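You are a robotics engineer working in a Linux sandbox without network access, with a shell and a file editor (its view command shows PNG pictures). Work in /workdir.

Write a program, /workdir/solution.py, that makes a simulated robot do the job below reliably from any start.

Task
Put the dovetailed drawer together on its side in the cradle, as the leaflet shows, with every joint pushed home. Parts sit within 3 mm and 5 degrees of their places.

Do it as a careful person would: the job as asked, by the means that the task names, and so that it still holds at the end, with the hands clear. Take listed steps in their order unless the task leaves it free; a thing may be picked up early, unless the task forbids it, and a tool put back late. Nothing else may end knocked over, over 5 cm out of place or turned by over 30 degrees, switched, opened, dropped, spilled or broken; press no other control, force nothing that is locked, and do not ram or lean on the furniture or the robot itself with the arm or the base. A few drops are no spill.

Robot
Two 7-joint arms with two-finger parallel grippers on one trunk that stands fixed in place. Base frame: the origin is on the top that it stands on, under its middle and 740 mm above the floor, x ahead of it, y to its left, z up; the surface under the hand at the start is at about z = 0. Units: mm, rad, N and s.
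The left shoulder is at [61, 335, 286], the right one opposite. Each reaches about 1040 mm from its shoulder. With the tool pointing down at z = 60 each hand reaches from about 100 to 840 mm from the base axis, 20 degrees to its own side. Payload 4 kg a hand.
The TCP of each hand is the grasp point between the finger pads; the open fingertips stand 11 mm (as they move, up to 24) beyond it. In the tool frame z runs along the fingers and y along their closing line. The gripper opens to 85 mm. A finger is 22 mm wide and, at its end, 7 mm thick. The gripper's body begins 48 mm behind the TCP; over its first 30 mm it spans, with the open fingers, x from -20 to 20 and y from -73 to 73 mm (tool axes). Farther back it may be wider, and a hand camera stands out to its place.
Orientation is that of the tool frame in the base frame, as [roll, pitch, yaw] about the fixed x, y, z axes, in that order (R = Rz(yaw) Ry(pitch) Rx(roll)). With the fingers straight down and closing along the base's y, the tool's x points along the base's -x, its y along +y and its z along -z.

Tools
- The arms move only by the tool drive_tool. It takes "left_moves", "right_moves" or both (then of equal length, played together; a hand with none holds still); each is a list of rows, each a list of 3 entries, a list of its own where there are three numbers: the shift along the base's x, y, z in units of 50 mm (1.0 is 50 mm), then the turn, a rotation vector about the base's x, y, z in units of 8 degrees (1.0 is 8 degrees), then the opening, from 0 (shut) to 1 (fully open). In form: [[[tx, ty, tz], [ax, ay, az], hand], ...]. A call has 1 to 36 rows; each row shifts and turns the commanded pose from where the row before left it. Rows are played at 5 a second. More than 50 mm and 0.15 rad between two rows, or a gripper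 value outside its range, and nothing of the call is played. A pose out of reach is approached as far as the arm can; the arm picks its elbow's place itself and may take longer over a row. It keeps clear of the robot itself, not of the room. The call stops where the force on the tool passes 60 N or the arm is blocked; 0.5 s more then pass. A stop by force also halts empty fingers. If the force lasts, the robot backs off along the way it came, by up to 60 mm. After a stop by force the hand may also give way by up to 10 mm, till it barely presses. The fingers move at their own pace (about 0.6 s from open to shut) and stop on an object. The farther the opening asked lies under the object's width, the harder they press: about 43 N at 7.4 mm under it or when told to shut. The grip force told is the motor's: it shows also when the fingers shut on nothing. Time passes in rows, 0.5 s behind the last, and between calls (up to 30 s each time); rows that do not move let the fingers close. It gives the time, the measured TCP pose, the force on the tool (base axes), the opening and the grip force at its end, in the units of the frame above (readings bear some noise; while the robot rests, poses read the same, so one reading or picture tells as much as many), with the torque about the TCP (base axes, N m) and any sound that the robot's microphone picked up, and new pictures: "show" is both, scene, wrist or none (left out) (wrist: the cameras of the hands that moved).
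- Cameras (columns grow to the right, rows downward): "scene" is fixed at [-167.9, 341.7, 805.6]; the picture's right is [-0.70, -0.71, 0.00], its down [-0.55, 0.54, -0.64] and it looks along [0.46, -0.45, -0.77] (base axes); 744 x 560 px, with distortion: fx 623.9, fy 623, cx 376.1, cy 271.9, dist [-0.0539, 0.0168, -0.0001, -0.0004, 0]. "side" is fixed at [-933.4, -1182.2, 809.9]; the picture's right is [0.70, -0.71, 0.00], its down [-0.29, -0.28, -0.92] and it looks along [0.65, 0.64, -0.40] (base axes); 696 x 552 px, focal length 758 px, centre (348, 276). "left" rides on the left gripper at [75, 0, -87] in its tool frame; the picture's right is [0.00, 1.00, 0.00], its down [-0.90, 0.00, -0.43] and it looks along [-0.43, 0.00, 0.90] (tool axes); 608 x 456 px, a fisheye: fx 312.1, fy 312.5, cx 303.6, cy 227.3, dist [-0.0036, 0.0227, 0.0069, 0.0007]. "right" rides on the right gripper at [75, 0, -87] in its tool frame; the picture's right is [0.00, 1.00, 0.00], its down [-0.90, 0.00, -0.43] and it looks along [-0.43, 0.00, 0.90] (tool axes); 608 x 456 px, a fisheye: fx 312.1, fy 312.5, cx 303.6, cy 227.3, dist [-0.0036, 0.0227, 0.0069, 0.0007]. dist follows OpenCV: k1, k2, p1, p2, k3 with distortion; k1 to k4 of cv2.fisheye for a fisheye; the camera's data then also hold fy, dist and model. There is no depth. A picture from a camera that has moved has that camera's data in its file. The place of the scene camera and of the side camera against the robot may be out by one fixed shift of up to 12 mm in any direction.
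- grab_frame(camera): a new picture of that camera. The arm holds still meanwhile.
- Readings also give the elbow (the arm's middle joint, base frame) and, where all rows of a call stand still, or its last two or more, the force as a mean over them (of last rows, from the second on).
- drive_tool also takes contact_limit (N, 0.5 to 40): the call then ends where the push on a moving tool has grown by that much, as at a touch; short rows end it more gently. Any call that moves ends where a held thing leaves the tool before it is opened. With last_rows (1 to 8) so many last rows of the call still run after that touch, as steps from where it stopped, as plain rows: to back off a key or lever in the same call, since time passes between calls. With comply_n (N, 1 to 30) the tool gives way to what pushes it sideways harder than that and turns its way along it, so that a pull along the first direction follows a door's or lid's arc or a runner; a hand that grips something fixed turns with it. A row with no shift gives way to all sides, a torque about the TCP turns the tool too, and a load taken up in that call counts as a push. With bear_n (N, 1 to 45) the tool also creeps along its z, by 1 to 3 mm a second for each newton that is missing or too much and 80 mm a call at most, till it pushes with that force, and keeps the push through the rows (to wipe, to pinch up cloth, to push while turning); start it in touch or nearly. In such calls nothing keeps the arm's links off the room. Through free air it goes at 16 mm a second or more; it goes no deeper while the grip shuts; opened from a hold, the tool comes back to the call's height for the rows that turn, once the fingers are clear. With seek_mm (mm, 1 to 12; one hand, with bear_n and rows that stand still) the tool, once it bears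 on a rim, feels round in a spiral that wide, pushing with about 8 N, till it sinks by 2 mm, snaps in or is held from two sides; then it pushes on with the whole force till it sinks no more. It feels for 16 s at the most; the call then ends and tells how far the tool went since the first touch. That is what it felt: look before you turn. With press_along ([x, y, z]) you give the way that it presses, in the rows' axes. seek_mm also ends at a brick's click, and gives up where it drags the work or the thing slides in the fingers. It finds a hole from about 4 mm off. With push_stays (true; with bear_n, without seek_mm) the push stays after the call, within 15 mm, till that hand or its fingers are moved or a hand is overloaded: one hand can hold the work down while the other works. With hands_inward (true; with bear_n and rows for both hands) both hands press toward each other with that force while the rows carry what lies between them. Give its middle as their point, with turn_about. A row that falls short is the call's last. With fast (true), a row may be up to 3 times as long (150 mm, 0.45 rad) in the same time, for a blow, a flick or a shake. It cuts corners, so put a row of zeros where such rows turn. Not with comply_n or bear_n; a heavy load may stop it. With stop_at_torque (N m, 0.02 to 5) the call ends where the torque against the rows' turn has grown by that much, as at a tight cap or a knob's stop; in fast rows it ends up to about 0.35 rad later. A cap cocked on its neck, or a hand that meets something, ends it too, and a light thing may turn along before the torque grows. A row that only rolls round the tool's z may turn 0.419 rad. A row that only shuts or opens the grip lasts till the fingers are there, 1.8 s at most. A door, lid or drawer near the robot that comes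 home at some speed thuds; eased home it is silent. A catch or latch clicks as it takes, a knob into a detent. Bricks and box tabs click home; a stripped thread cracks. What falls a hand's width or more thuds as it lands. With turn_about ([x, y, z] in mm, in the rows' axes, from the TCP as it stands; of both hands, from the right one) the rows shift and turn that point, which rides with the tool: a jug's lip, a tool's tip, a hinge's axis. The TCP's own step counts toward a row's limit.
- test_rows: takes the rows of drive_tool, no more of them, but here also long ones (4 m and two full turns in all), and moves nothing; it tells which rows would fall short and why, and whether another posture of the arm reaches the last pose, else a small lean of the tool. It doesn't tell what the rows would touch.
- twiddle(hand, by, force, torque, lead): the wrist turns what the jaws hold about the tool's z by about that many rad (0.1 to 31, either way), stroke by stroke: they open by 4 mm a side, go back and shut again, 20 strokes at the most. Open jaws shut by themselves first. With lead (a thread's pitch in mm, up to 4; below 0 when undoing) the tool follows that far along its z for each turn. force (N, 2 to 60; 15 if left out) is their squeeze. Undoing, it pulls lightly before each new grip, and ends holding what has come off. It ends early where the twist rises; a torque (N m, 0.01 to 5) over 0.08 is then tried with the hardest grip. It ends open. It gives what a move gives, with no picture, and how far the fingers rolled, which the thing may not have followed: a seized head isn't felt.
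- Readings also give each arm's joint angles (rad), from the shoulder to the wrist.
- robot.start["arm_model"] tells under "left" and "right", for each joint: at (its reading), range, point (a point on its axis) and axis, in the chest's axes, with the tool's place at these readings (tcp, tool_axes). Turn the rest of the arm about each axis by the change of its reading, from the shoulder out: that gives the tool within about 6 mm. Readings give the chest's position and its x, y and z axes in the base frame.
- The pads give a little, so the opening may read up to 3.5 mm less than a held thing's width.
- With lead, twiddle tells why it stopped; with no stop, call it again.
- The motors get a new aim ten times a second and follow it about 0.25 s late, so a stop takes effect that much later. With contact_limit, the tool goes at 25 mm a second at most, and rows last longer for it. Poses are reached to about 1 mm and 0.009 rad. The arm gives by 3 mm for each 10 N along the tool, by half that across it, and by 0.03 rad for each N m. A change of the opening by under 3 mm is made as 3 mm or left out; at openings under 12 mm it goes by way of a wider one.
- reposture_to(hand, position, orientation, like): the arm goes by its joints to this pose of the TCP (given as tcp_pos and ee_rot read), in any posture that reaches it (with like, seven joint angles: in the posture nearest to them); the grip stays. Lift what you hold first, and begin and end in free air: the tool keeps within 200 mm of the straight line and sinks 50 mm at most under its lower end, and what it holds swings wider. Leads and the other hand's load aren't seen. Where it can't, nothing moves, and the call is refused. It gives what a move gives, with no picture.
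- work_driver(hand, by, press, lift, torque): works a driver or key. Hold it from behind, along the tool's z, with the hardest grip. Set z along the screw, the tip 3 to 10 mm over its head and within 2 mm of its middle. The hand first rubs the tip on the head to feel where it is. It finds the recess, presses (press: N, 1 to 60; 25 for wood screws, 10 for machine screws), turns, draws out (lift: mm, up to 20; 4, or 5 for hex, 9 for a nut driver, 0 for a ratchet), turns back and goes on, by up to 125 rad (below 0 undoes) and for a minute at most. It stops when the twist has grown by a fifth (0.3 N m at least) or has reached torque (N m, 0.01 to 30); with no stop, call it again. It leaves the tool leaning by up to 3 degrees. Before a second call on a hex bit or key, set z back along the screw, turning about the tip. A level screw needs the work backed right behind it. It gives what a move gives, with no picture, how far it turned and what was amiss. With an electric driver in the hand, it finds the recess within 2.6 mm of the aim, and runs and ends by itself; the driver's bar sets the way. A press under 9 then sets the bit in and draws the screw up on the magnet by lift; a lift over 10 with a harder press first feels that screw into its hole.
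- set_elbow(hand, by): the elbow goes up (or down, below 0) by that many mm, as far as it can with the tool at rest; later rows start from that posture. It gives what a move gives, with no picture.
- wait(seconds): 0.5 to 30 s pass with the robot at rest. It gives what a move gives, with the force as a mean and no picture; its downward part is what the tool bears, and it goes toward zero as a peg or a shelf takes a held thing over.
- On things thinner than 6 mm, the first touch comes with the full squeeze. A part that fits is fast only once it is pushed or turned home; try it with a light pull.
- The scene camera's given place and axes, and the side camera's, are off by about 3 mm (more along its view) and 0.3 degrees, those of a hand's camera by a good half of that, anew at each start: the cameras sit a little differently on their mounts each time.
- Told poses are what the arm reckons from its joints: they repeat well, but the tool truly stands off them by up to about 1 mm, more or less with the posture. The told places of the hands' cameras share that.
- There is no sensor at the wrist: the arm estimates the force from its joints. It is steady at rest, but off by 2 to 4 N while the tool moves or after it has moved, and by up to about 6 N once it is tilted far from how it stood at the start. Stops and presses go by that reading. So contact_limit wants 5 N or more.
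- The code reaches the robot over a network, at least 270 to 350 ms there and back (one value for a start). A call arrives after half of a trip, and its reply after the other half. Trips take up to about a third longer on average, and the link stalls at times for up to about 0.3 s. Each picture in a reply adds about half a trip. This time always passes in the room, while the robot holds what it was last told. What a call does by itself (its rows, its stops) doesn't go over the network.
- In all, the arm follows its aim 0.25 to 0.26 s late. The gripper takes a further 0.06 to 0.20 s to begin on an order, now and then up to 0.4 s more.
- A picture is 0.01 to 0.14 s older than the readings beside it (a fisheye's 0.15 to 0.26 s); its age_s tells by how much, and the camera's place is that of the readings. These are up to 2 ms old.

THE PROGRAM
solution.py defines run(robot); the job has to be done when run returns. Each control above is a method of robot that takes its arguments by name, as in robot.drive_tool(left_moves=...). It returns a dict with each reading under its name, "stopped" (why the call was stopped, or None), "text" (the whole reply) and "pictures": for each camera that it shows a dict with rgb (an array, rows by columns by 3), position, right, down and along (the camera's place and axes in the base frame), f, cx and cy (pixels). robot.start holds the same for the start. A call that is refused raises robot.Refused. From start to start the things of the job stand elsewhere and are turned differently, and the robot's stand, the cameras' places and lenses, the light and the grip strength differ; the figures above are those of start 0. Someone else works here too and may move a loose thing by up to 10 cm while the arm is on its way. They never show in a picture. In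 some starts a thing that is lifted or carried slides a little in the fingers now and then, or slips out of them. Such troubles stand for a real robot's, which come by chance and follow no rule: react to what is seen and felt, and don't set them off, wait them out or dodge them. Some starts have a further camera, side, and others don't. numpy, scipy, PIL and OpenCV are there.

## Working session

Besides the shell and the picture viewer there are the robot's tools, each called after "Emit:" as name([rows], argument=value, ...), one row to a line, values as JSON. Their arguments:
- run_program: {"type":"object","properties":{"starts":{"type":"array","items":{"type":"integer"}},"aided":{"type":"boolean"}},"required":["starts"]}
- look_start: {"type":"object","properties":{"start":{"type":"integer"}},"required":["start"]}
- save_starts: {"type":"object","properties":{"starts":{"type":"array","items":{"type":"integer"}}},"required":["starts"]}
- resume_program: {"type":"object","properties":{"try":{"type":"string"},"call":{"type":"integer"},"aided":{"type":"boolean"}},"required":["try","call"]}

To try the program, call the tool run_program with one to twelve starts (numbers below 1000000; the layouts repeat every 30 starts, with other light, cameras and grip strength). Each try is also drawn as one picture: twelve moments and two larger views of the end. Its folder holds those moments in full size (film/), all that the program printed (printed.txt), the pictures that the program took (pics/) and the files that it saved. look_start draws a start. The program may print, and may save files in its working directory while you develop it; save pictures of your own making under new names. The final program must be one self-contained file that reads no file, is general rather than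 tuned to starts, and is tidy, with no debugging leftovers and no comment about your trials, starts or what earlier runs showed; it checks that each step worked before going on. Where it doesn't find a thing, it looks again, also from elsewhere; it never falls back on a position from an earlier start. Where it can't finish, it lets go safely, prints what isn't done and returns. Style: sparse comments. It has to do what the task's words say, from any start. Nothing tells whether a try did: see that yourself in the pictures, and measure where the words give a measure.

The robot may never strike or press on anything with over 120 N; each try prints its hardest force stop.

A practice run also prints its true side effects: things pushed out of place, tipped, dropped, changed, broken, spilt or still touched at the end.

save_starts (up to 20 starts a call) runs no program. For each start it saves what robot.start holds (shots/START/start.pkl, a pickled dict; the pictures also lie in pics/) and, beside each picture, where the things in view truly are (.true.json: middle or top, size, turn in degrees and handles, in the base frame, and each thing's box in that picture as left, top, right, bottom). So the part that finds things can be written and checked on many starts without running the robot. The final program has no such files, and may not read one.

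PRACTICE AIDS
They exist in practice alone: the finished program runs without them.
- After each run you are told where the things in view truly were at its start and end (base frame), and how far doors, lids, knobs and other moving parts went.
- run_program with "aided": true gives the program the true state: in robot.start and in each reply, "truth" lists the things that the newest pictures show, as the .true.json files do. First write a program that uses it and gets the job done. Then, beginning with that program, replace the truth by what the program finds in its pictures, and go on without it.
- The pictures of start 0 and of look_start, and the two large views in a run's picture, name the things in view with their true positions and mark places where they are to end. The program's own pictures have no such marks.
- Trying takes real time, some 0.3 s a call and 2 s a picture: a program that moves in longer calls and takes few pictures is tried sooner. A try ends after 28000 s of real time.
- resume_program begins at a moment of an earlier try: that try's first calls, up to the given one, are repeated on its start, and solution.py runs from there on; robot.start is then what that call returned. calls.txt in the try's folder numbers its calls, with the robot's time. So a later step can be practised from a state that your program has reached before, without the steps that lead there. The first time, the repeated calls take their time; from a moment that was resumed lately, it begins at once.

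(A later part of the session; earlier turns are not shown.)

```bash
cd /workdir; sed -n 290,540p src/g_job.py; cat tools/x_debug.py
```

```text
            raise Setback(f"the fingers missed the {part.name}", part)
        off = twist_of(inv(hand.tool) @ part.pose @ inv(grasp.hold))
        hand.gripped = hand.hold = twist(off * (1, 0, 1, 0, 1, 0)) @ grasp.hold
        hand.load, hand.span = part, grasp.span
        hand.move(shifted(hand.aim, 30 * Z), pace=10, rest=0)

    @staticmethod
    def follow_slip(hand, view):
        """Finds where the load now is between the pads, if the picture shows that it has slid."""
        def slid(x):
            return pose([x[0], 0, x[1]], turn(x[2] * Y)) @ hand.hold

        def layout(x):
            return [(view, hand.load.shape, inv(hand.mount) @ slid(x), [view.hand])]

        down = -hand.tool[2, :3:2]
        firm = Fit(layout, (0.7, 1, 0.006), (3, 2, 1.4, 1))
        tries = [Fit(layout, (4, 8, 0.08), start=(*(drop * down), tip)) for drop in (0, 5, 11) for tip in (0, -0.1, 0.1)]
        best = max((fit for fit in tries if fit.x[:2] @ down > -2), key=lambda fit: fit.evidence, default=firm)
        moved = best.evidence > firm.evidence + 5 + 0.06 * firm.count
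        note("slip", hand.load.name, firm=firm, x=firm.x * (1, 1, 1e3), best=best, bx=best.x * (1, 1, 1e3), moved=moved)
        if moved:
            view.gripped = hand.gripped = hand.hold = slid(best.x)

    def set_down(self, hand, part, goal):
        def above(height, dx=0):
            return shifted(goal @ pose(dx * X), height * Z) @ inv(hand.hold)

        if not self.travel(hand, above(45), above(0), show="wrist"):
            raise Setback(f"the place for the {part.name} is out of reach")
        view = hand.view()
        self.follow_slip(hand, view)
        fit = max((fit_pose(part, hand.tool @ twist([0, 0, 0, *nudge]) @ hand.hold, [view], [], [1.5] * 3 + [0.03] * 3)
                   for nudge in 0.05 * np.vstack([np.zeros(3), np.eye(3), -np.eye(3)])), key=lambda f: f.evidence)
        note("held", part.name, fit=fit, layout=fit.layout, off=twist_of(inv(hand.tool @ hand.hold) @ fit.pose))
        if fit.quality > FAIR:
            hand.hold = inv(hand.tool) @ fit.pose
        for dx in (0, 1.5, -1.5, 3, -3, 0) if part.shape is PANEL else (0,):
            hand.move(above(28, dx), pace=10)
            hand.move(above(-8, dx), pace=2, contact_limit=6)
            note("down", part.name, off=twist_of(inv(goal) @ hand.tool @ hand.hold), f=hand.force)
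            if (hand.tool @ hand.hold)[2, 3] < goal[2, 3] + 10:
                break
        part.pose = goal
        self.release(hand)

    def release(self, hand):
        hand.load = None
        hand.grip(hand.span + 12)
        hand.move(hand.aim @ pose(-80 * Z), pace=20)

    # ---- fitting

    def sight(self, hand):
        """Takes a picture, and measures the lower side, the fitted parts and the held part against each other."""
        self.sights = self.sights[-3:] + [hand.view()]
        self.follow_slip(hand, self.sights[-1])
        fitted = self.fitted()
        shapes = [SIDE] + [p.shape for p in fitted + [hand.load]]

        def poses(x, view):
            frame, *plays, held = [twist(part) for part in x.reshape(-1, 6)]
            frame = self.cradle.pose @ frame
            stood = [frame @ pose(p.home[:3, 3] * (1, 1, 0)) @ T @ pose(p.home[2, 3] * Z) for p, T in zip(fitted, plays)]
            return [frame, *stood, view.tool @ held @ view.gripped]

        def layout(x):
            scenes = [(view, [(shape, view.from_base @ T) for shape, T in zip(shapes, poses(x, view))]) for view in self.sights]
            return [(view, shape, T, [view.hand, (RAILS, placed[0][1])] + placed[:i] + placed[i + 1:])
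                    for view, placed in scenes for i, (shape, T) in enumerate(placed)]

        spread = [2, 2, 1, 0.003, 0.003, 0.005] + [s for p in fitted for s in PLAYS[p.shape]] + [0.6, 0.2, 0.7, 0.003, 0.005, 0.003]
        start = np.r_[twist_of(inv(self.cradle.pose) @ self.frame), np.zeros(len(spread) - 12), twist_of(hand.hold @ inv(hand.gripped))]
        fit = Fit(layout, spread, (6, 4, 3, 2, 1.4, 1, 1), start)
        self.frame, *rest = poses(fit.x, self.sights[-1])
        for part, T in zip(fitted + [hand.load], rest):
            part.pose = T
        hand.hold = inv(hand.tool) @ hand.load.pose
        note("sight", hand.load.name, fit=fit, layout=layout, x=[fit.x[:6], fit.x[-6:]])

    def seat(self, part):
        """Where the part has to go; the bottom and the upper side follow the front and the back."""
        T = part.home
        if part.half[1] > 50:
            level = (0, 0, INNER_HEIGHT / 2)
            a, b = (apply(inv(self.frame) @ end.pose, level) - apply(end.home, level) for end in self.parts[:2])
            T = pose((a + b) / 2 * (1, 1, 0), turn((b - a)[0] / (2 * HALF_LENGTH - BOARD) * Z)) @ T
        return pose((self.frame @ T)[:3, 3], turn(spin_of((self.frame @ T)[:3, :3]) * Z))

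    def over(self, hand, height, offset=(0, 0)):
        return self.seat(hand.load) @ pose([*offset, height]) @ inv(hand.hold)

    def miss(self, hand):
        return twist_of(inv(self.seat(hand.load)) @ hand.tool @ hand.hold)

    def measure(self, hand, part):
        """Sights the part against its joints from beside them, where it doesn't hide them, and then from over them."""
        if part.shape is UPPER:
            camera = inv(hand.hold) @ hand.mount
            eye, ray = camera[:3, 3], camera[:3, :3] @ (0, -0.2, 1)
            seen = eye[1] - ray[1] * eye[2] / min(ray[2], -0.5)
            asides = [(-66, end.home[1, 3] - seen) for end in self.parts[:2]]
        else:
            asides = [(-12, 0) if part.shape is PANEL else (-8 * (part.shape is DIVIDER), np.sign(part.home[1, 3]) * 14)]
        hand.move(self.over(hand, part.entry + 16), pace=8, rest=0, contact_limit=10)
        for offset in asides:
            hand.move(self.over(hand, part.entry + 16, offset), pace=25, rest=2, show="wrist")
            self.sight(hand)
        hand.move(self.over(hand, part.entry + 16), pace=25, rest=0)
        hand.move(self.over(hand, part.entry + 7, (-1, 0)), pace=8, rest=2, show="wrist", contact_limit=10)
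        self.sight(hand)

    def line_up(self, hand, height, offset, slack):
        part = hand.load
        foot = box(*np.c_[-part.half, part.half])[::2]
        hand.land(self.over(hand, height, offset), apply(hand.hold, foot), slack, self.rng)
        note("lined", part.name, miss=self.miss(hand))

    def sink(self, hand, height, pace=1.0, limit=7):
        """Straight down to a height above the seat; False if the part stands on something before that."""
        stop = hand.move(shifted(hand.aim, (height - self.miss(hand)[2]) * Z), pace, contact_limit=limit)
        note("sink", hand.load.name, to=height, miss=self.miss(hand), f=hand.force, stop=bool(stop))
        return self.miss(hand)[2] < max(height, 0) + 2

    def sway(self, hand, top, bottom, sweep, rows, middle=(0, 0)):
        """Sinks while going to and fro, so that an edge finds its groove."""
        phases = self.rng.uniform(0, 2 * np.pi, 2) + np.outer(np.arange(rows), (0.6, 0.45))
        heights, offsets = np.linspace(top, bottom, rows), middle + np.multiply(sweep, np.sin(phases))
        way = [shifted(hand.aim, (top - self.miss(hand)[2]) * Z)] + [self.over(hand, h, d) for h, d in zip(heights, offsets)]
        stop = hand.play(way + [self.over(hand, bottom, middle)] * 2, contact_limit=10)
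        note("sway", hand.load.name, to=bottom, miss=self.miss(hand), f=hand.force, stop=bool(stop))
        return self.miss(hand)[2] < max(bottom, 0) + 2

    def bed_in(self, hand, scales):
        sweep = np.array(SWEEPS[hand.load.shape])
        return self.sink(hand, -2, limit=9) or any(self.sway(hand, self.miss(hand)[2] + 2, -2, k * sweep, 26) for k in scales)

    def enter(self, hand, part, slack, offsets, scales):
        """Lines the part up just above its joints and tries places round there till it goes in."""
        for attempt, offset in enumerate(offsets):
            if attempt % 2 == 0:
                self.measure(hand, part)
            self.line_up(hand, part.entry + 3, offset, slack)
            if (part.entry < 5 or self.sink(hand, part.entry - 5)) and self.bed_in(hand, scales):
                return True
            hand.move(shifted(hand.aim, (part.entry + 6 - self.miss(hand)[2]) * Z), pace=4, rest=0)
            self.sights = []
        return False

    def slide_bottom(self, hand, part):
        """The front and the back give way to the bottom, and drop onto its ends as it sways past their grooves."""
        self.measure(hand, part)
        self.line_up(hand, part.entry + 4, (0, 0), (0.35, 0.5))
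        if self.sink(hand, 76, 2) and self.sway(hand, 76, 38, (1.3, 0), 53, (-0.4, 0)):
            self.sink(hand, 8, 2)
        return self.miss(hand)[2] < 30 and self.bed_in(hand, (0.6, 1, 1.4, 0.8, 1.8, 1))

    def insert(self, hand, part, goal):
        flip = min(part.alike, key=lambda f: angle_between(self.cradle.pose @ part.home @ f, goal))
        hand.gripped = hand.hold = hand.hold @ flip
        self.frame, self.sights = self.cradle.pose, []
        for other in self.fitted():
            other.pose = self.frame @ other.home
        aside = (-45, 0) if part.half[1] > 50 else (-14 * (part.shape is DIVIDER), -np.sign(part.home[1, 3]) * 18)
        if not self.travel(hand, self.over(hand, part.entry + 45, aside), self.over(hand, 0), show="wrist"):
            raise Setback("the cradle is out of reach")
        self.sight(hand)
        hand.move(self.over(hand, part.entry + 45, (-6, 0)), pace=15)
        steps = np.array([0, 0.4, -0.4, -0.8, 0, 0.8, 1.2, -1.2])[:, None]
        if part.shape is PANEL:
            home = self.slide_bottom(hand, part)
        elif part.shape is DIVIDER:
            home = self.enter(hand, part, (0.5, 0.15), steps[:5] * (0, 1), (0.8, 1.4))
        elif part.shape is UPPER:
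            home = self.enter(hand, part, (0.25, 0.35), steps[:6] * (1, 0), (0.7, 1, 1.4, 1))
        else:
            home = self.enter(hand, part, (0.2, 0.35), steps * (1, 0), (1,))
        if not home:
            raise Setback(f"the {part.name} doesn't go home")
        hand.move(shifted(hand.aim, -4 * Z), pace=2, rest=2)
        note("press", part.name, miss=self.miss(hand), force=hand.force)
        hand.move(shifted(hand.aim, max(0, hand.tool[2, 3] - hand.aim[2, 3] - 1) * Z), pace=2)
        note("relax", part.name, miss=self.miss(hand), force=hand.force)
        part.pose, part.fitted = hand.tool @ hand.hold, True
        self.release(hand)

    # ---- the whole

    def on_drawer(self, part):
        points = apply(inv(self.cradle.pose) @ part.pose, part.core)
        return (np.abs(points[:, :2]) < (HALF_WIDTH + 6, HALF_LENGTH + 6)).all(1).any()

    def advance(self, part):
        """One step toward getting this part home."""
        if self.cradle.pose is None:
            self.find(self.cradle)
        astray = [p for p in self.known(part, *self.fitted()) if p.loose and self.on_drawer(p)]
        if astray:
            self.carry(max(astray, key=lambda p: p.pose[2, 3]), fit=False)
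        elif part.fitted:
            self.straighten(part)
        else:
            if part.pose is None:
                self.find(part)
            self.carry(part)
        if self.fitted():
            self.review()

    def recover(self, lost):
        for hand in self.hands:
            self.rise(hand)
            if hand.load:
                self.put_away(hand)
        if self.fitted():
            self.review()
        if lost:
            self.find(lost)

    def work(self):
        trouble = None
        for _ in range(30):
            try:
                if trouble:
                    self.recover(trouble.lost)
                trouble, part = None, next((p for p in self.parts if p.leans or not p.fitted), None)
                if part is None:
                    break
                self.advance(part)
            except Setback as why:
                print(f"Setback: {why}.")
                note("SETBACK", str(why))
                trouble = why
                self.setbacks += 1
                if self.setbacks > 5:
                    return
        for hand in self.hands:
            self.park(hand)

    def run(self):
        self.setbacks = 0
        for hand in self.hands:
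            hand.calibrate(hand.view())
            hand.move(pose([*hand.aim[:2, 3], max(340, hand.aim[2, 3])], hand.aim[:3, :3]))
        self.survey()
        self.work()


def run(robot):
    Job(robot).run()

import pickle, time, traceback
np.set_printoptions(precision=2,suppress=True,linewidth=250)
LOG=[]; CALLS=[0]; OUT=open('notes.txt','w'); T0=time.time()
def fmt(v):
    if isinstance(v,Fit): return 'q%.2f'%v.quality+(' c%.2f m%.2f'%(v.colour,v.merit) if hasattr(v,'merit') else '')+' n%d'%v.count
    if isinstance(v,np.ndarray) and v.shape==(6,): return '[%.2f %.2f %.2f | %.0f %.0f %.0f]'%tuple(v*[1,1,1,1e3,1e3,1e3])
    if isinstance(v,(list,tuple)): return '('+' '.join(map(fmt,v))+')'
    if isinstance(v,(float,np.floating)): return '%.2f'%v
    return str(v)
def note(tag,name='',**k):
    lay=k.pop('layout',None)
    OUT.write('#%d v%d %s %s '%(CALLS[0],len(LOG)-1,tag,name)+' '.join(f'{a}={fmt(b)}' for a,b in k.items())+'\n'); OUT.flush()
    if lay is not None:
        names={id(v):n for n,v in globals().items() if isinstance(v,Shape)}
        pl=lay(k['fit'].x)
        for v,_,_,_ in pl:
            if tag!='review' or 'overlay' not in LOG[v.index][2]: LOG[v.index][2]['overlay']=[]
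        for (v,sh,T,_),m,h in zip(pl,k['fit'].matches,k['fit'].hits): LOG[v.index][2]['overlay'].append((names[id(sh)],T,m[0],h))
_view=Hand.view
def view(self):
    v=_view(self); v.index=len(LOG); d=dict(v.__dict__); d['rgb']=v.rgb.astype(np.uint8); d['hand']=None
    job=JOB[0]
    LOG.append(('view',d,dict(hand=self.name,width=self.width,truth=self.reply.get('truth'),load=self.load and self.load.name,hold=self.hold,call=CALLS[0],
        things={n:(t.pose,t.fitted) for n,t in job.things.items()})))
    return v
Hand.view=view
_accept=Job.accept
def accept(self,thing,fit):
    ok=_accept(self,thing,fit)
    note('accept',thing.name,ok=ok,**({} if fit is None else dict(fit=fit,pose=twist_of(fit.pose))))
    return ok
Job.accept=accept
_play=Hand.play
def play(self,*a,**k):
    r=_play(self,*a,**k)
    if r and 'changed by as much' not in r: note('STOP',r,f=self.force)
    extra=[l for l in self.reply['text'].split('\n') if any(w in l for w in ('thud','click','sound','slid','slip','heard'))]
    if extra: note('TEXT',str(extra))
    return r
Hand.play=play
class Counting:
    def __init__(s,r): s.r=r; s.start=r.start; s.Refused=r.Refused
    def __getattr__(s,n):
        f=getattr(s.r,n)
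        def g(**k):
            CALLS[0]+=1; r=f(**k)
            if n=='test_rows' and 'short' in r['text']: note('TEST',r['text'][:420].replace('\n',' '))
            return r
        return g
JOB=[None]
def run(robot):
    try:
        JOB[0]=Job(Counting(robot))
        if 'STATE' in globals(): experiment(JOB[0],begin(JOB[0]))
        else: JOB[0].run()
        print('fitted',[int(p.fitted) for p in JOB[0].parts],'calls',CALLS[0],'views',len(LOG))
    except Exception: print(traceback.format_exc()[-700:])
    finally: pickle.dump(LOG,open('log.pkl','wb'))
```

```bash
cd /workdir; ls runs | tail -12; for t in tools/ov.py tools/tr.py tools/slides.py tools/resume.py tools/logs.py tools/t22.py tools/t20.py tools/list.py; do echo "## $t"; cat $t; done; python tools/slides.py 'runs/025*'
```

```text
022_start97
022_start99
023_start101
024_start101
025_start101
025_start103
025_start104
025_start114
025_start92
025_start94
025_start95
025_start97
## tools/ov.py
from logs import *
run=sys.argv[1]; log=load_log(run); sc=float(sys.argv[2]); ims=[]
roi=[int(a) for a in sys.argv[3].split(',')] if ',' in sys.argv[3] else None
for a in sys.argv[4:]:
    raw=a.endswith('r'); i=int(a.rstrip('r')); _,v,k=log[i]
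    im=cv2.resize((255*(v.rgb/255)**0.75).astype(np.uint8),None,fx=sc,fy=sc,interpolation=cv2.INTER_CUBIC)
    if not raw:
      for n,T,idx,hits in k.get('overlay',[]):
        uv=v.project(apply(T,getattr(S,n).points[idx]))
        for p,h in zip(uv,hits): cv2.circle(im,tuple(int(round(c*16)) for c in (p+0.5)*sc-0.5),int(16*max(.8,sc/3.5)),(0,160,255) if h>0.5 else (255,0,0),-1,cv2.LINE_AA,4)
    if roi: im=im[int(roi[1]*sc):int(roi[3]*sc),int(roi[0]*sc):int(roi[2]*sc)].copy()
    cv2.putText(im,a,(5,22),0,.8,(255,255,0),2); ims.append(im)
sheet(ims,'tmp/a.png',1900)
## tools/tr.py
"tr.py RUN idx... : truth of drawer parts relative to the lower side"
import sys,pickle,numpy as np
log=pickle.load(open(f'/workdir/runs/{sys.argv[1]}/log.pkl','rb'))
low=None
for i,(t,d,k) in enumerate(log):
    tr=k.get('truth') or []
    for t in tr:
        if t['name']=='lower drawer side': low=np.array(t['centre'])
    if str(i) in sys.argv[2:]:
        print(i,'low',low,' '.join('%s%s t%d;'%(t['name'].replace('drawer','').strip()[:5],(np.array(t['centre'])-low).astype(int).tolist(),t['tilt']) for t in tr if ('drawer' in t['name'] or 'divider' in t['name']) and 'leaf' not in t['name'] and 'lower' not in t['name']))
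## tools/slides.py
"slides.py RUNGLOB : true slide of the held part (against the hold at the grip) at each view"
from logs import *
NAME={'bottom':'drawer bottom','front':'drawer front','back':'drawer back','upper side':'upper drawer side'}
def true_off(v,k,hold):
    T=v.tool@hold; c=apply(T,[0,9.5*(k['load']=='front'),0])
    ts=[t for t in k['truth'] or [] if t['name']==NAME.get(k['load'],'divider')]
    if not ts: return None
    t=min(ts,key=lambda t:np.linalg.norm(t['centre']-c)); return t['centre']-c,t['tilt']
def carries(log):
    out=[];prev=None
    for i,(_,v,k) in enumerate(log):
        if k['load']:
            if prev!=k['load']: out.append([])
            out[-1].append((i,v,k))
        prev=k['load']
    return out
if __name__=='__main__':
  for r in sorted(glob.glob('runs/'+sys.argv[1])):
    log=load_log(r.split('/')[-1]); print(r)
    for c in carries(log):
        h0=c[0][2]['hold']; o=[true_off(v,k,h0) for i,v,k in c]; last=true_off(c[-1][1],c[-1][2],c[-1][2]['hold'])
        if any(x is not None and np.linalg.norm(x[0])>2.5 for x in o):
            print('  %-14s v%d'%(c[0][2]['load'],c[0][0]),' '.join('(%.0f %.0f %.0f t%d)'%(*x[0],x[1]) if x else '-' for x in o[:6]),'| left',last and last[0].round(0))
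## tools/resume.py
"""resume.py RUN VIEW [experiment.py] : builds solution.py that starts from the state logged at that view"""
import sys,pickle,glob,base64
log=pickle.load(open(f'/workdir/runs/{sys.argv[1]}/log.pkl','rb')); i=int(sys.argv[2]); k=log[i][2]
st=dict(things={n:(None if p is None else p.tolist(),f) for n,(p,f) in k['things'].items()},hand=k['hand'],load=k['load'],hold=None if k['hold'] is None else k['hold'].tolist(),
        mounts={e[2]['hand']:e[1]['mount'].tolist() for e in log[:i+1] if e is log[i] or e is not log[0] and e is not log[1]},width=k['width'],extra=k.get('extra'))
src=''.join(open(f).read() for f in sorted(glob.glob('/workdir/src/*.py')))+open('/workdir/tools/x_debug.py').read()
src+='\nSTATE='+repr(st).replace('np.True_','True').replace('np.False_','False')+'''
def begin(job):
    for n,(p,f) in STATE['things'].items(): job.things[n].pose=None if p is None else np.array(p); job.things[n].fitted=f
    for h in job.hands:
        h.mount=np.array(STATE['mounts'].get(h.name,MOUNT))
        if h.name==STATE['hand']:
            me=h
            if STATE['load']: h.load=job.things[STATE['load']]; h.gripped=h.hold=np.array(STATE['hold']); h.span=h.width; h.opening=0
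    job.frame=job.cradle.pose; job.setbacks=0
    return me
'''
src+=open(sys.argv[3]).read() if len(sys.argv)>3 else '\ndef experiment(job,hand): job.work()\n'
open('/workdir/solution.py','w').write(src); print('call',k['call'],k['hand'],k['load'])
## tools/logs.py
from load import *
def load_log(run):
    out=[]
    for tag,d,k in pickle.load(open(glob.glob(f'/workdir/runs/{run}/log.pkl')[0],'rb')):
        v=View.__new__(View); v.__dict__.update(d); v.rgb=v.rgb.astype(np.float32); v.shares=None
        v.hand=(Solid(hand_pieces(k.get('width',85))),inv(v.mount)); out.append((tag,v,k))
    return out
def things(log):
    d={}
    for _,_,k in log:
        for t in k.get('truth') or []: d[(t['name'],tuple(t.get('centre',[0])))]=t
    return list(d.values())
if __name__=='__main__':
    ims=[]
    for r in sys.argv[1:]:
        ims+=[cv2.resize(v.rgb.astype(np.uint8),None,fx=.78,fy=.78,interpolation=cv2.INTER_AREA) for t,v,k in load_log(r) if t!='start']
    sheet(ims,'tmp/a.png',1920)
## tools/t22.py
# offline: floor map and plans for fallen parts
from logs import *
S.note=lambda tag,name='',**k: print('  ',tag,name,{a:(np.round(b,2) if not isinstance(b,str) else b) for a,b in k.items()}) if tag=='plan' else None
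class R:
    def __init__(s,n): s.start=pickle.load(open(f'shots/{n%30}/start.pkl','rb'))
ims=[]
for run in sys.argv[1:]:
    log=load_log(run); job=Job(R(int(run.split('start')[1]))); job.views=[v for t,v,k in log[2:10]]
    for n,(p,f) in log[10][2]['things'].items(): job.things[n].pose=p
    fl=Floor(job.views,job.known()); ims.append(cv2.resize(cv2.applyColorMap(np.clip(fl.room*2.5,0,255).astype(np.uint8),cv2.COLORMAP_JET)[::-1,::-1,::-1],None,fx=5,fy=5,interpolation=0))
    for name,Rm in (('back',turn(90*DEG*X)),('first divider',turn(90*DEG*X)),('upper side',turn(180*DEG*X))):
        part=job.things[name]; old=part.pose; pl=fl.places(part,turn(0.7*Z)@Rm)
        print(run,name,len(pl))
        if not pl: continue
        part.pose=pl[-1][1]; t0=time.time(); planner=Planner(part,job.known(part)); takes=job.takes(part,planner); t1=time.time()
        for goals in job.resting_places(part):
            c=job.choose(part,takes,goals,planner,job.hands); print('    takes',len(takes),'goals',len(goals),bool(c),'%.1f %.1f s'%(t1-t0,time.time()-t1))
            if c: break
        part.pose=old
sheet(ims,'tmp/a.png',1700)
## tools/t20.py
# offline test of the review on logged views
from logs import *
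def examine(part, frame, views, known):
    home=frame@part.home
    spread=np.array(PLAYS[part.shape])*(1.5,1.5,0,1,1,1)+(0,0,5,0,0,0)
    lean=4 if part.shape is PANEL else 3
    spread[lean]=0.08 if part.shape is not PANEL else 0.006
    starts=[(0,0),(4.3,0)]+([(11.5,0)] if part.entry==PIN_LENGTH else [])
    if part.half[1]<50: starts+=[(0,a) for a in (-.2,-.13,-.06,.06,.13,.2)]
    fits=[]
    for rise,a in starts:
        st=np.zeros(6); st[2]=rise; st[lean]=a
        fits.append(fit_pose(part,home,views,known,spread,pose(-part.half[2]*Z),st))
    return fits
for run in sys.argv[1:]:
    log=load_log(run); idx=sorted({int(l.split()[1][1:]) for l in open(f'runs/{run}/notes.txt') if ' review ' in l})
    for i in idx:
        views=[log[i-1][1],log[i][1]]; th=make_things(); k=log[i][2]
        for n,(p,f) in k['things'].items(): th[n].pose,th[n].fitted=p,f
        fitted=[th[n] for n in ORDER if th[n].fitted]
        c=th['cradle']; f=fit_pose(c,c.pose,views,fitted,[1.5,1.5,.7,.002,.002,.004]); frame=f.pose
        print(run,i,'cradle q%.2f'%f.quality,f.x[:3])
        for p in fitted: p.pose=frame@p.home
        tr={}
        for t in k['truth']: tr.setdefault(t['name'],[]).append(t)
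        low=np.array(tr['lower drawer side'][0]['centre'])
        for p in fitted:
            fits=examine(p,frame,views,[t for t in th.values() if t is not p and t.pose is not None])
            b=max(fits,key=lambda f:f.evidence)
            name={'bottom':'drawer bottom','front':'drawer front','back':'drawer back','upper side':'upper drawer side'}.get(p.name,'divider')
            t=min(tr.get(name,[dict(centre=low,tilt=-1)]),key=lambda t:np.linalg.norm(t['centre']-p.pose[:3,3]))
            print('   %-14s'%p.name,'m%.2f'%b.merit,b.x[:3],(b.x[3:6]*1e3).round(),'truth',t['centre']-low,t['tilt'],'| ev',[(round(f.x[2],1),round(f.evidence)) for f in fits[:3]])
## tools/list.py
import json,glob,pickle
names=['lower drawer side','drawer front','slotted block','drawer back','drawer bottom','upper drawer side','board rest','drawer leaflet']
allnames=set()
for s in range(30):
    th={}
    for f in glob.glob(f'shots/{s}/pics/*.true.json'):
        for t in json.load(open(f))['things']:
            k=(t['name'],tuple(t.get('centre',t.get('top',[0]))))
            th[k]=t
            allnames.add(t['name'])
            if 'size' not in t and s<8: print(t)
    st=pickle.load(open(f'shots/{s}/start.pkl','rb'))
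    out=f'{s:2d} '
    for n in names:
        c=[t for k,t in th.items() if k[0]==n]
        if not c: out+='| -- '; continue
        t=c[0]
        out+='| %d,%d,%d y%d t%d '%(*t['centre'],t['yaw'],t['tilt'])
    print(out, len(st['pictures']))
print(names)
print(allnames)
```

```bash
cd /workdir; for s in 92 94 103 114; do echo "=== $s"; cat runs/025_start$s/printed.txt | cut -c1-200; done; sed -n '1,400p' runs/025_start104/notes.txt | grep -n -B8 -A6 'SETBACK' | cut -c1-220 | head -80
```

```text
=== 92
Setback: the bottom doesn't go home.
Setback: the second divider doesn't go home.
Setback: the fingers met something on their way to the upper side.
Setback: the upper side slipped out of the fingers.
The bottom isn't home.
The first divider isn't home.
The second divider isn't home.
Setback: the upper side isn't where it was seen.
The front isn't home.
The back isn't home.
Setback: the upper side is nowhere to be seen.
fitted [0, 0, 0, 0, 0, 0] calls 522 views 152
=== 94
The back leans; setting it upright.
Setback: the upper side slipped out of the fingers.
The front isn't home.
The bottom isn't home.
The first divider isn't home.
The second divider isn't home.
Setback: the front slipped out of the fingers.
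solution.py:926: RuntimeWarning: invalid value encountered in arccos
  lean = np.arccos(-tool[2, 2])
The back isn't home.
Setback: the back isn't where it was seen.
Setback: there is no way to take hold of the bottom.
Setback: there is no way to take hold of the bottom.
Setback: there is no way to take hold of the bottom.
fitted [0, 0, 0, 0, 0, 0] calls 467 views 143
=== 103
Setback: there is no way to take hold of the front.
Setback: there is no way to take hold of the front.
Setback: the front isn't where it was seen.
Setback: there is no way to take hold of the front.
Setback: there is no way to take hold of the front.
Setback: there is no way to take hold of the front.
fitted [0, 0, 0, 0, 0, 0] calls 149 views 74
=== 114
solution.py:926: RuntimeWarning: invalid value encountered in arccos
  lean = np.arccos(-tool[2, 2])
Setback: the fingers missed the front.
Setback: there is no way to take hold of the front.
Setback: there is no way to take hold of the front.
Setback: there is no way to take hold of the front.
Setback: there is no way to take hold of the front.
Setback: there is no way to take hold of the front.
fitted [0, 0, 0, 0, 0, 0] calls 156 views 75
21-#18 v9 plan front hand=right cost=2.32 span=12.00 start=[399.34 -186.59 109.42 | 246 175 -1882] end=[269.18 -41.00 120.57 | 2 259 1]
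22-#19 v9 travel left extra=0 swing=True t=122.60
23-#21 v9 travel right extra=0 swing=True t=135.70
24-#22 v10 accept front ok=True fit=q0.81 c0.90 m0.81 n185 pose=[398.99 -185.58 59.51 | -5 7 -1897]
25-#22 v10 approach front off=[-0.98 -0.74 0.75 | -9 3 -3]
26-#23 v11 accept front ok=True fit=q0.83 c0.91 m0.83 n368 pose=[398.86 -185.67 59.70 | -8 7 -1896]
27-#23 v11 approach front off=[0.13 -0.10 0.19 | -2 -3 2]
28-#26 v11 grip front width=12.00 squeeze=44.60 force=[-0.3  0.4  1.2]
29:#29 v11 SETBACK the front slipped out of the fingers 
30-#31 v11 travel right extra=0 swing=True t=166.70
31-#33 v12 travel right extra=0 swing=True t=185.30
32-#34 v13 travel right extra=0 swing=False t=186.60
33-#36 v14 travel right extra=0 swing=True t=204.70
34-#37 v15 travel right extra=0 swing=False t=206.00
35-#39 v15 travel left extra=0 swing=True t=225.20
--
180-#195 v57 review second divider fit=q0.77 c0.79 m0.77 n387 off=[-0.05 -0.35 -1.84 | -4 -0 -3] ok=True leans=False
181-#195 v57 plan upper side hand=right cost=6.10 span=56.00 start=[211.91 -530.00 22.69 | 273 -155 2056] end=[269.16 -130.54 139.78 | 205 -209 1562]
182-#198 v57 travel left extra=90 swing=True t=653.40
183-#200 v57 travel right extra=0 swing=True t=662.50
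184-#201 v58 accept upper side ok=True fit=q0.86 c0.96 m0.86 n421 pose=[212.44 -530.13 6.57 | -3 -0 499]
185-#201 v58 approach upper side off=[0.48 -0.35 -0.09 | -2 -4 -1]
186-#202 v59 accept upper side ok=True fit=q0.88 c0.96 m0.88 n836 pose=[212.41 -530.11 6.45 | -1 1 499]
187-#202 v59 approach upper side off=[-0.02 0.04 -0.12 | 2 1 0]
188:#205 v59 SETBACK the fingers met something on their way to the upper side 
189-#207 v59 travel right extra=0 swing=True t=682.10
190-#208 v60 travel right extra=0 swing=False t=683.60
191-#209 v61 review front fit=q0.82 c0.79 m0.75 n564 off=[0.20 0.25 -1.74 | -7 3 -3] ok=True leans=False
192-#209 v61 review back fit=q0.79 c0.93 m0.77 n563 off=[-0.06 -1.09 -1.16 | -5 0 -1] ok=True leans=False
193-#209 v61 review bottom fit=q0.83 c0.86 m0.83 n270 off=[-0.08 0.49 -1.55 | -1 -1 0] ok=True leans=False
194-#209 v61 review first divider fit=q0.78 c0.81 m0.78 n391 off=[-0.57 0.23 -1.14 | -6 2 -0] ok=True leans=False
```

```bash
cd /workdir; grep -n -E '^ *(20[1-7]) ' runs/025_start104/calls.txt | cut -c1-400; head -3 runs/025_start104/calls.txt | cut -c1-300; python tools/list.py | cut -c1-200
```

```text
201:201 663.9 s drive_tool
202:202 665.9 s drive_tool
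203:203 667.3 s drive_tool
204:204 670.2 s drive_tool
205:205 672.1 s drive_tool
206:206 674.0 s drive_tool
207:207 682.1 s reposture_to
1 1.3 s drive_tool
2 2.7 s drive_tool
3 18.5 s reposture_to
 0 | 220,-80,15 y-90 t0 | 370,121,60 y49 t0 | 166,142,15 y3 t0 | 241,146,68 y3 t0 | 256,-271,60 y20 t3 | 172,-435,6 y102 t0 | 270,-375,7 y-90 t0 | 533,-220,133 y-97 t0  4
 1 | 320,70,15 y-90 t0 | 184,120,60 y-105 t0 | 384,231,15 y-7 t0 | 458,223,68 y-7 t0 | 307,-101,60 y15 t3 | 218,-283,15 y-113 t8 | 290,-229,7 y-116 t0 | 577,-86,133 y-89 t0  4
 2 | 320,20,15 y-90 t0 | 139,143,60 y-131 t0 | 354,275,15 y9 t0 | 428,287,68 y9 t0 | 252,-154,60 y9 t3 | 290,-347,10 y93 t3 | 301,-292,7 y-124 t0 | 604,-215,133 y-92 t0  4
 3 | 270,-130,15 y-90 t0 | 381,-50,60 y-161 t0 | 345,126,15 y-15 t0 | 418,106,68 y-15 t0 | 304,-286,60 y7 t2 | 322,-446,19 y-146 t4 | 277,-451,7 y-55 t0 | 574,-258,133 y-90 t0  4
 4 | 320,-80,15 y-90 t0 | 178,190,60 y-143 t0 | 366,112,15 y-12 t0 | 439,97,68 y-12 t0 | 408,-249,60 y13 t3 | 281,-467,6 y171 t0 | -- | 630,-275,133 y-90 t0  4
{'name': 'brown carton front top flap', 'centre': [779.0, 290.0, 2.0], 'handles': [[754.0, 290.0, 2.0]], 'moves': 'turns', 'axis': [0.0, 1.0, 0.0], 'pivot': [812.0, 290.0, 2.0], 'now': 0.0, 'shut_open
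{'name': 'brown carton back top flap', 'centre': [779.0, 420.0, 10.0], 'handles': [[754.0, 420.0, 10.0]], 'moves': 'turns', 'axis': [0.0, -1.0, 0.0], 'pivot': [812.0, 420.0, 10.0], 'now': 0.0, 'shut_o
{'name': 'brown carton left top flap', 'centre': [783.0, 260.0, 8.0], 'handles': [[758.0, 260.0, 8.0]], 'moves': 'turns', 'axis': [0.0, -1.0, -0.03], 'pivot': [816.0, 260.0, 8.0], 'now': 0.0, 'shut_op
{'name': 'brown carton right top flap', 'centre': [783.0, 450.0, 4.0], 'handles': [[758.0, 450.0, 4.0]], 'moves': 'turns', 'axis': [0.0, 1.0, 0.03], 'pivot': [816.0, 450.0, 4.0], 'now': -0.0, 'shut_op
{'name': 'brown carton front top flap', 'centre': [779.0, 290.0, 2.0], 'handles': [[754.0, 290.0, 2.0]], 'moves': 'turns', 'axis': [0.0, 1.0, 0.0], 'pivot': [812.0, 290.0, 2.0], 'now': 0.0, 'shut_open
{'name': 'brown carton back top flap', 'centre': [779.0, 420.0, 10.0], 'handles': [[754.0, 420.0, 10.0]], 'moves': 'turns', 'axis': [0.0, -1.0, 0.0], 'pivot': [812.0, 420.0, 10.0], 'now': 0.0, 'shut_o
{'name': 'brown carton left top flap', 'centre': [783.0, 260.0, 8.0], 'handles': [[758.0, 260.0, 8.0]], 'moves': 'turns', 'axis': [0.0, -1.0, -0.03], 'pivot': [816.0, 260.0, 8.0], 'now': 0.0, 'shut_op
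{'name': 'brown carton right top flap', 'centre': [783.0, 450.0, 4.0], 'handles': [[758.0, 450.0, 4.0]], 'moves': 'turns', 'axis': [0.0, 1.0, 0.03], 'pivot': [816.0, 450.0, 4.0], 'now': -0.0, 'shut_op
{'name': 'brown carton front top flap', 'centre': [779.0, 290.0, 2.0], 'handles': [[754.0, 290.0, 2.0]], 'moves': 'turns', 'axis': [0.0, 1.0, 0.0], 'pivot': [812.0, 290.0, 2.0], 'now': 0.0, 'shut_open
{'name': 'brown carton back top flap', 'centre': [779.0, 420.0, 10.0], 'handles': [[754.0, 420.0, 10.0]], 'moves': 'turns', 'axis': [0.0, -1.0, 0.0], 'pivot': [812.0, 420.0, 10.0], 'now': 0.0, 'shut_o
{'name': 'brown carton left top flap', 'centre': [783.0, 260.0, 8.0], 'handles': [[758.0, 260.0, 8.0]], 'moves': 'turns', 'axis': [0.0, -1.0, -0.03], 'pivot': [816.0, 260.0, 8.0], 'now': 0.0, 'shut_op
{'name': 'brown carton right top flap', 'centre': [783.0, 450.0, 4.0], 'handles': [[758.0, 450.0, 4.0]], 'moves': 'turns', 'axis': [0.0, 1.0, 0.03], 'pivot': [816.0, 450.0, 4.0], 'now': -0.0, 'shut_op
{'name': 'brown carton front top flap', 'centre': [779.0, 290.0, 2.0], 'handles': [[754.0, 290.0, 2.0]], 'moves': 'turns', 'axis': [0.0, 1.0, 0.0], 'pivot': [812.0, 290.0, 2.0], 'now': 0.0, 'shut_open
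{'name': 'brown carton back top flap', 'centre': [779.0, 420.0, 10.0], 'handles': [[754.0, 420.0, 10.0]], 'moves': 'turns', 'axis': [0.0, -1.0, 0.0], 'pivot': [812.0, 420.0, 10.0], 'now': 0.0, 'shut_o
{'name': 'brown carton left top flap', 'centre': [783.0, 260.0, 8.0], 'handles': [[758.0, 260.0, 8.0]], 'moves': 'turns', 'axis': [0.0, -1.0, -0.03], 'pivot': [816.0, 260.0, 8.0], 'now': 0.0, 'shut_op
{'name': 'brown carton right top flap', 'centre': [783.0, 450.0, 4.0], 'handles': [[758.0, 450.0, 4.0]], 'moves': 'turns', 'axis': [0.0, 1.0, 0.03], 'pivot': [816.0, 450.0, 4.0], 'now': -0.0, 'shut_op
 5 | -- | 326,-24,60 y-123 t0 | -- | 356,266,68 y-10 t0 | 222,-159,60 y30 t3 | 303,-353,15 y-128 t6 | 270,-275,7 y-90 t0 | 528,-106,133 y-89 t0  4
 6 | 320,20,15 y-90 t0 | 432,89,60 y151 t0 | 346,211,15 y-7 t0 | 421,202,68 y-7 t0 | 382,-170,60 y-27 t3 | 273,-389,6 y136 t0 | 370,-275,7 y-90 t0 | 620,-118,133 y-98 t0  4
 7 | 320,20,15 y-90 t0 | 125,86,60 y159 t0 | 384,209,15 y-26 t0 | 452,177,68 y-26 t0 | 354,-156,60 y34 t3 | 369,-412,6 y-41 t0 | 370,-275,7 y-90 t0 | 638,-161,133 y-89 t0  4
 8 | 270,20,15 y-90 t0 | 421,204,60 y112 t0 | -- | 280,246,68 y23 t0 | 296,-161,60 y-26 t3 | 247,-374,6 y179 t0 | -- | 574,-132,133 y-86 t0  4
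 9 | 270,-30,15 y-90 t0 | 414,63,60 y31 t0 | 321,209,15 y4 t0 | 395,214,68 y4 t0 | 337,-227,60 y-13 t3 | 326,-429,13 y-38 t5 | 299,-376,7 y-83 t0 | 573,-193,133 y-90 t0  4
10 | 270,-80,15 y-90 t0 | 427,-160,60 y-168 t0 | 304,96,15 y9 t0 | 378,108,68 y9 t0 | 365,-261,60 y21 t3 | 230,-449,6 y141 t0 | 320,-375,7 y-90 t0 | 576,-234,133 y-90 t0  4
11 | -- | 348,79,60 y-157 t0 | 317,196,15 y-6 t0 | 392,188,68 y-6 t0 | 325,-196,60 y14 t3 | 329,-329,20 y-177 t0 | 357,-346,7 y-86 t0 | 580,-170,133 y-101 t0  4
12 | 220,-80,15 y-90 t0 | 75,134,60 y-105 t0 | 305,144,15 y8 t0 | 379,154,68 y8 t0 | 164,-248,60 y3 t3 | 193,-487,6 y178 t0 | 270,-375,7 y-90 t0 | 507,-199,133 y-87 t0  4
13 | 320,-80,15 y-90 t0 | 474,-68,15 y-72 t90 | 306,113,15 y25 t0 | 374,145,68 y25 t0 | 282,-236,60 y-6 t3 | 390,-462,9 y-82 t2 | 370,-375,7 y-90 t0 | 612,-293,133 y-84 t0  4
14 | -- | 409,-189,60 y162 t0 | 294,64,15 y17 t0 | 366,86,68 y17 t0 | 211,-303,60 y-30 t3 | 212,-530,6 y-61 t0 | 320,-425,7 y-90 t0 | 571,-259,133 y-86 t0  4
15 | 320,-30,15 y-90 t0 | 179,-68,15 y-88 t90 | 282,178,15 y-30 t0 | 347,141,68 y-30 t0 | 321,-186,60 y6 t3 | 404,-409,14 y-123 t18 | 329,-344,7 y-106 t0 | 633,-171,133 y-88 t0  4
16 | 270,-30,15 y-90 t0 | 119,47,60 y-106 t0 | 249,216,15 y-22 t0 | 319,188,68 y-22 t0 | 227,-204,60 y-12 t3 | 273,-422,16 y51 t6 | -- | 580,-138,133 y-88 t0  4
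17 | 270,70,15 y-90 t0 | 419,142,60 y14 t0 | 328,322,15 y11 t0 | 402,336,68 y11 t0 | 361,-115,60 y38 t3 | 295,-324,6 y-156 t0 | 320,-225,7 y-90 t0 | 572,-74,133 y-92 t0  4
18 | 320,20,15 y-90 t0 | 430,-68,60 y169 t0 | 344,197,15 y-5 t0 | 419,191,68 y-5 t0 | 384,-175,60 y15 t3 | 286,-330,17 y49 t7 | 370,-275,7 y-90 t0 | 614,-142,133 y-87 t0  4
19 | 320,-80,15 y-90 t0 | 477,26,60 y79 t0 | 406,162,15 y-21 t0 | 476,134,68 y-21 t0 | 239,-260,60 y13 t3 | 274,-451,15 y77 t10 | 370,-375,7 y-90 t0 | 596,-235,133 y-89 t0  4
20 | 270,20,15 y-90 t0 | 438,145,60 y-93 t0 | 240,266,15 y14 t0 | 313,284,68 y14 t0 | 354,-171,60 y-4 t3 | 389,-10,6 y-116 t0 | 320,-275,7 y-90 t0 | 579,-153,133 y-93 t0  4
21 | 270,-30,15 y-90 t0 | 154,141,60 y161 t0 | 320,157,15 y4 t0 | 395,162,68 y4 t0 | 255,-184,60 y-4 t3 | 398,-17,6 y-68 t0 | 320,-325,7 y-90 t0 | 589,-150,133 y-90 t0  4
22 | -- | 99,17,60 y-82 t0 | 279,178,15 y13 t0 | 352,195,68 y13 t0 | 283,-294,60 y-1 t3 | 138,-471,6 y173 t0 | 270,-375,7 y-90 t0 | 514,-292,133 y-84 t0  4
23 | 320,20,15 y-90 t0 | 476,79,60 y86 t0 | 312,214,15 y-4 t0 | 386,209,68 y-4 t0 | 318,-186,60 y8 t3 | 324,-322,20 y5 t0 | 324,-322,7 y-85 t0 | 627,-169,133 y-90 t0  4
24 | 320,-30,15 y-90 t0 | 226,173,28 y-138 t90 | 347,215,15 y-5 t0 | 422,209,68 y-5 t0 | 401,-194,60 y19 t3 | 434,-375,18 y47 t13 | 370,-325,7 y-90 t0 | 637,-141,133 y-90 t0  4
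25 | 270,-30,15 y-90 t0 | 409,-21,60 y-4 t0 | 269,219,15 y-18 t0 | 340,195,68 y-18 t0 | 327,-196,60 y24 t3 | 321,-365,14 y127 t6 | 320,-325,7 y-90 t0 | 587,-135,133 y-89 t0  4
26 | 270,20,15 y-90 t0 | 439,87,60 y9 t0 | 268,213,15 y17 t0 | 339,235,68 y17 t0 | 250,-175,60 y5 t3 | 367,-324,17 y-174 t24 | 318,-283,7 y-86 t0 | 589,-100,133 y-90 t0  4
27 | 270,-30,15 y-90 t0 | 437,-4,60 y-59 t0 | 246,188,15 y-28 t0 | 313,154,68 y-28 t0 | 271,-212,60 y-11 t3 | 262,-334,20 y-177 t0 | 320,-325,7 y-90 t0 | 590,-188,133 y-91 t0  4
28 | 320,20,15 y-90 t0 | 146,-24,60 y-41 t0 | 325,225,15 y11 t0 | 399,239,68 y11 t0 | 306,-164,60 y-11 t3 | 203,-368,15 y51 t20 | 240,-298,7 y-68 t0 | 609,-110,133 y-101 t0  4
29 | 320,20,15 y-90 t0 | 454,10,60 y-32 t0 | 375,221,15 y13 t0 | 448,237,68 y13 t0 | 392,-164,60 y-7 t3 | 429,-397,16 y85 t6 | 393,-307,7 y-110 t0 | 638,-102,133 y-94 t0  4
['lower drawer side', 'drawer front', 'slotted block', 'drawer back', 'drawer bottom', 'upper drawer side', 'board rest', 'drawer leaflet']
{'board rest', 'slim diamond', 'divider', 'drawer leaflet', 'drawer bottom', 'oak doorstop', 'ten-sided frame', 'brown carton front top flap', 'brown carton back top flap', 'slotted block', 'knob pack
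```

```bash
cd /workdir; for f in runs/02[0-5]*/notes.txt runs/01*/notes.txt; do grep -H -B2 'slipped out' $f | cut -c1-150 | sed 's/notes.txt//'; done; for f in runs/025*/printed.txt; do echo $f; grep -c . $f; done; cat runs/025_start{95,97,101,104}/printed.txt
```

```text
runs/022_start92/-#49 v17 approach back off=[0.07 0.05 -0.09 | 1 -1 2]
runs/022_start92/-#52 v17 grip back width=12.00 squeeze=40.90 force=[ 0.1 -0.5  0.4]
runs/022_start92/:#54 v17 SETBACK the back slipped out of the fingers text=
runs/025_start104/-#23 v11 approach front off=[0.13 -0.10 0.19 | -2 -3 2]
runs/025_start104/-#26 v11 grip front width=12.00 squeeze=44.60 force=[-0.3  0.4  1.2]
runs/025_start104/:#29 v11 SETBACK the front slipped out of the fingers 
runs/025_start92/-#390 v91 slip upper side firm=q0.83 n387 x=[0.79 2.5  5.38] best=q0.83 n387 bx=[0.79 2.51 5.41] moved=False
runs/025_start92/-#390 v91 sight upper side fit=q0.73 n2112 x=([-1.46 3.89 0.00 | 5 2 -4] [1.12 -0.02 5.64 | 0 -12 -0])
runs/025_start92/:#399 v91 SETBACK the upper side slipped out of the fingers 
runs/025_start94/-#230 v52 lined upper side miss=[0.45 -0.04 14.63 | 3 -1 0]
runs/025_start94/-#231 v52 sink upper side to=6.50 miss=[0.96 0.69 12.62 | 9 -1 2] f=[-2.2  0.8 -1. ] stop=True
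runs/025_start94/:#233 v52 SETBACK the upper side slipped out of the fingers 
--
runs/025_start94/-#297 v80 grip front width=12.00 squeeze=25.90 force=[-0.1  0.3  2.8]
runs/025_start94/-#298 v80 travel left extra=0 swing=False t=1006.80
runs/025_start94/:#299 v80 SETBACK the front slipped out of the fingers 
runs/025_start95/-#82 v25 approach bottom off=[1.21 0.13 -0.09 | 3 -23 -1]
runs/025_start95/-#85 v25 grip bottom width=4.10 squeeze=28.10 force=[-0.2  0.9  0.9]
runs/025_start95/:#87 v25 SETBACK the bottom slipped out of the fingers 
runs/025_start101/printed.txt
1
runs/025_start103/printed.txt
7
runs/025_start104/printed.txt
3
runs/025_start114/printed.txt
9
runs/025_start92/printed.txt
12
runs/025_start94/printed.txt
15
runs/025_start95/printed.txt
2
runs/025_start97/printed.txt
3
Setback: the bottom slipped out of the fingers.
fitted [1, 1, 1, 1, 1, 1] calls 226 views 68
The back leans; setting it upright.
Setback: the first divider isn't where it was seen.
fitted [1, 1, 1, 1, 1, 1] calls 232 views 69
fitted [1, 1, 1, 1, 1, 1] calls 226 views 57
Setback: the front slipped out of the fingers.
Setback: the fingers met something on their way to the upper side.
fitted [1, 1, 1, 1, 1, 1] calls 261 views 81
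```

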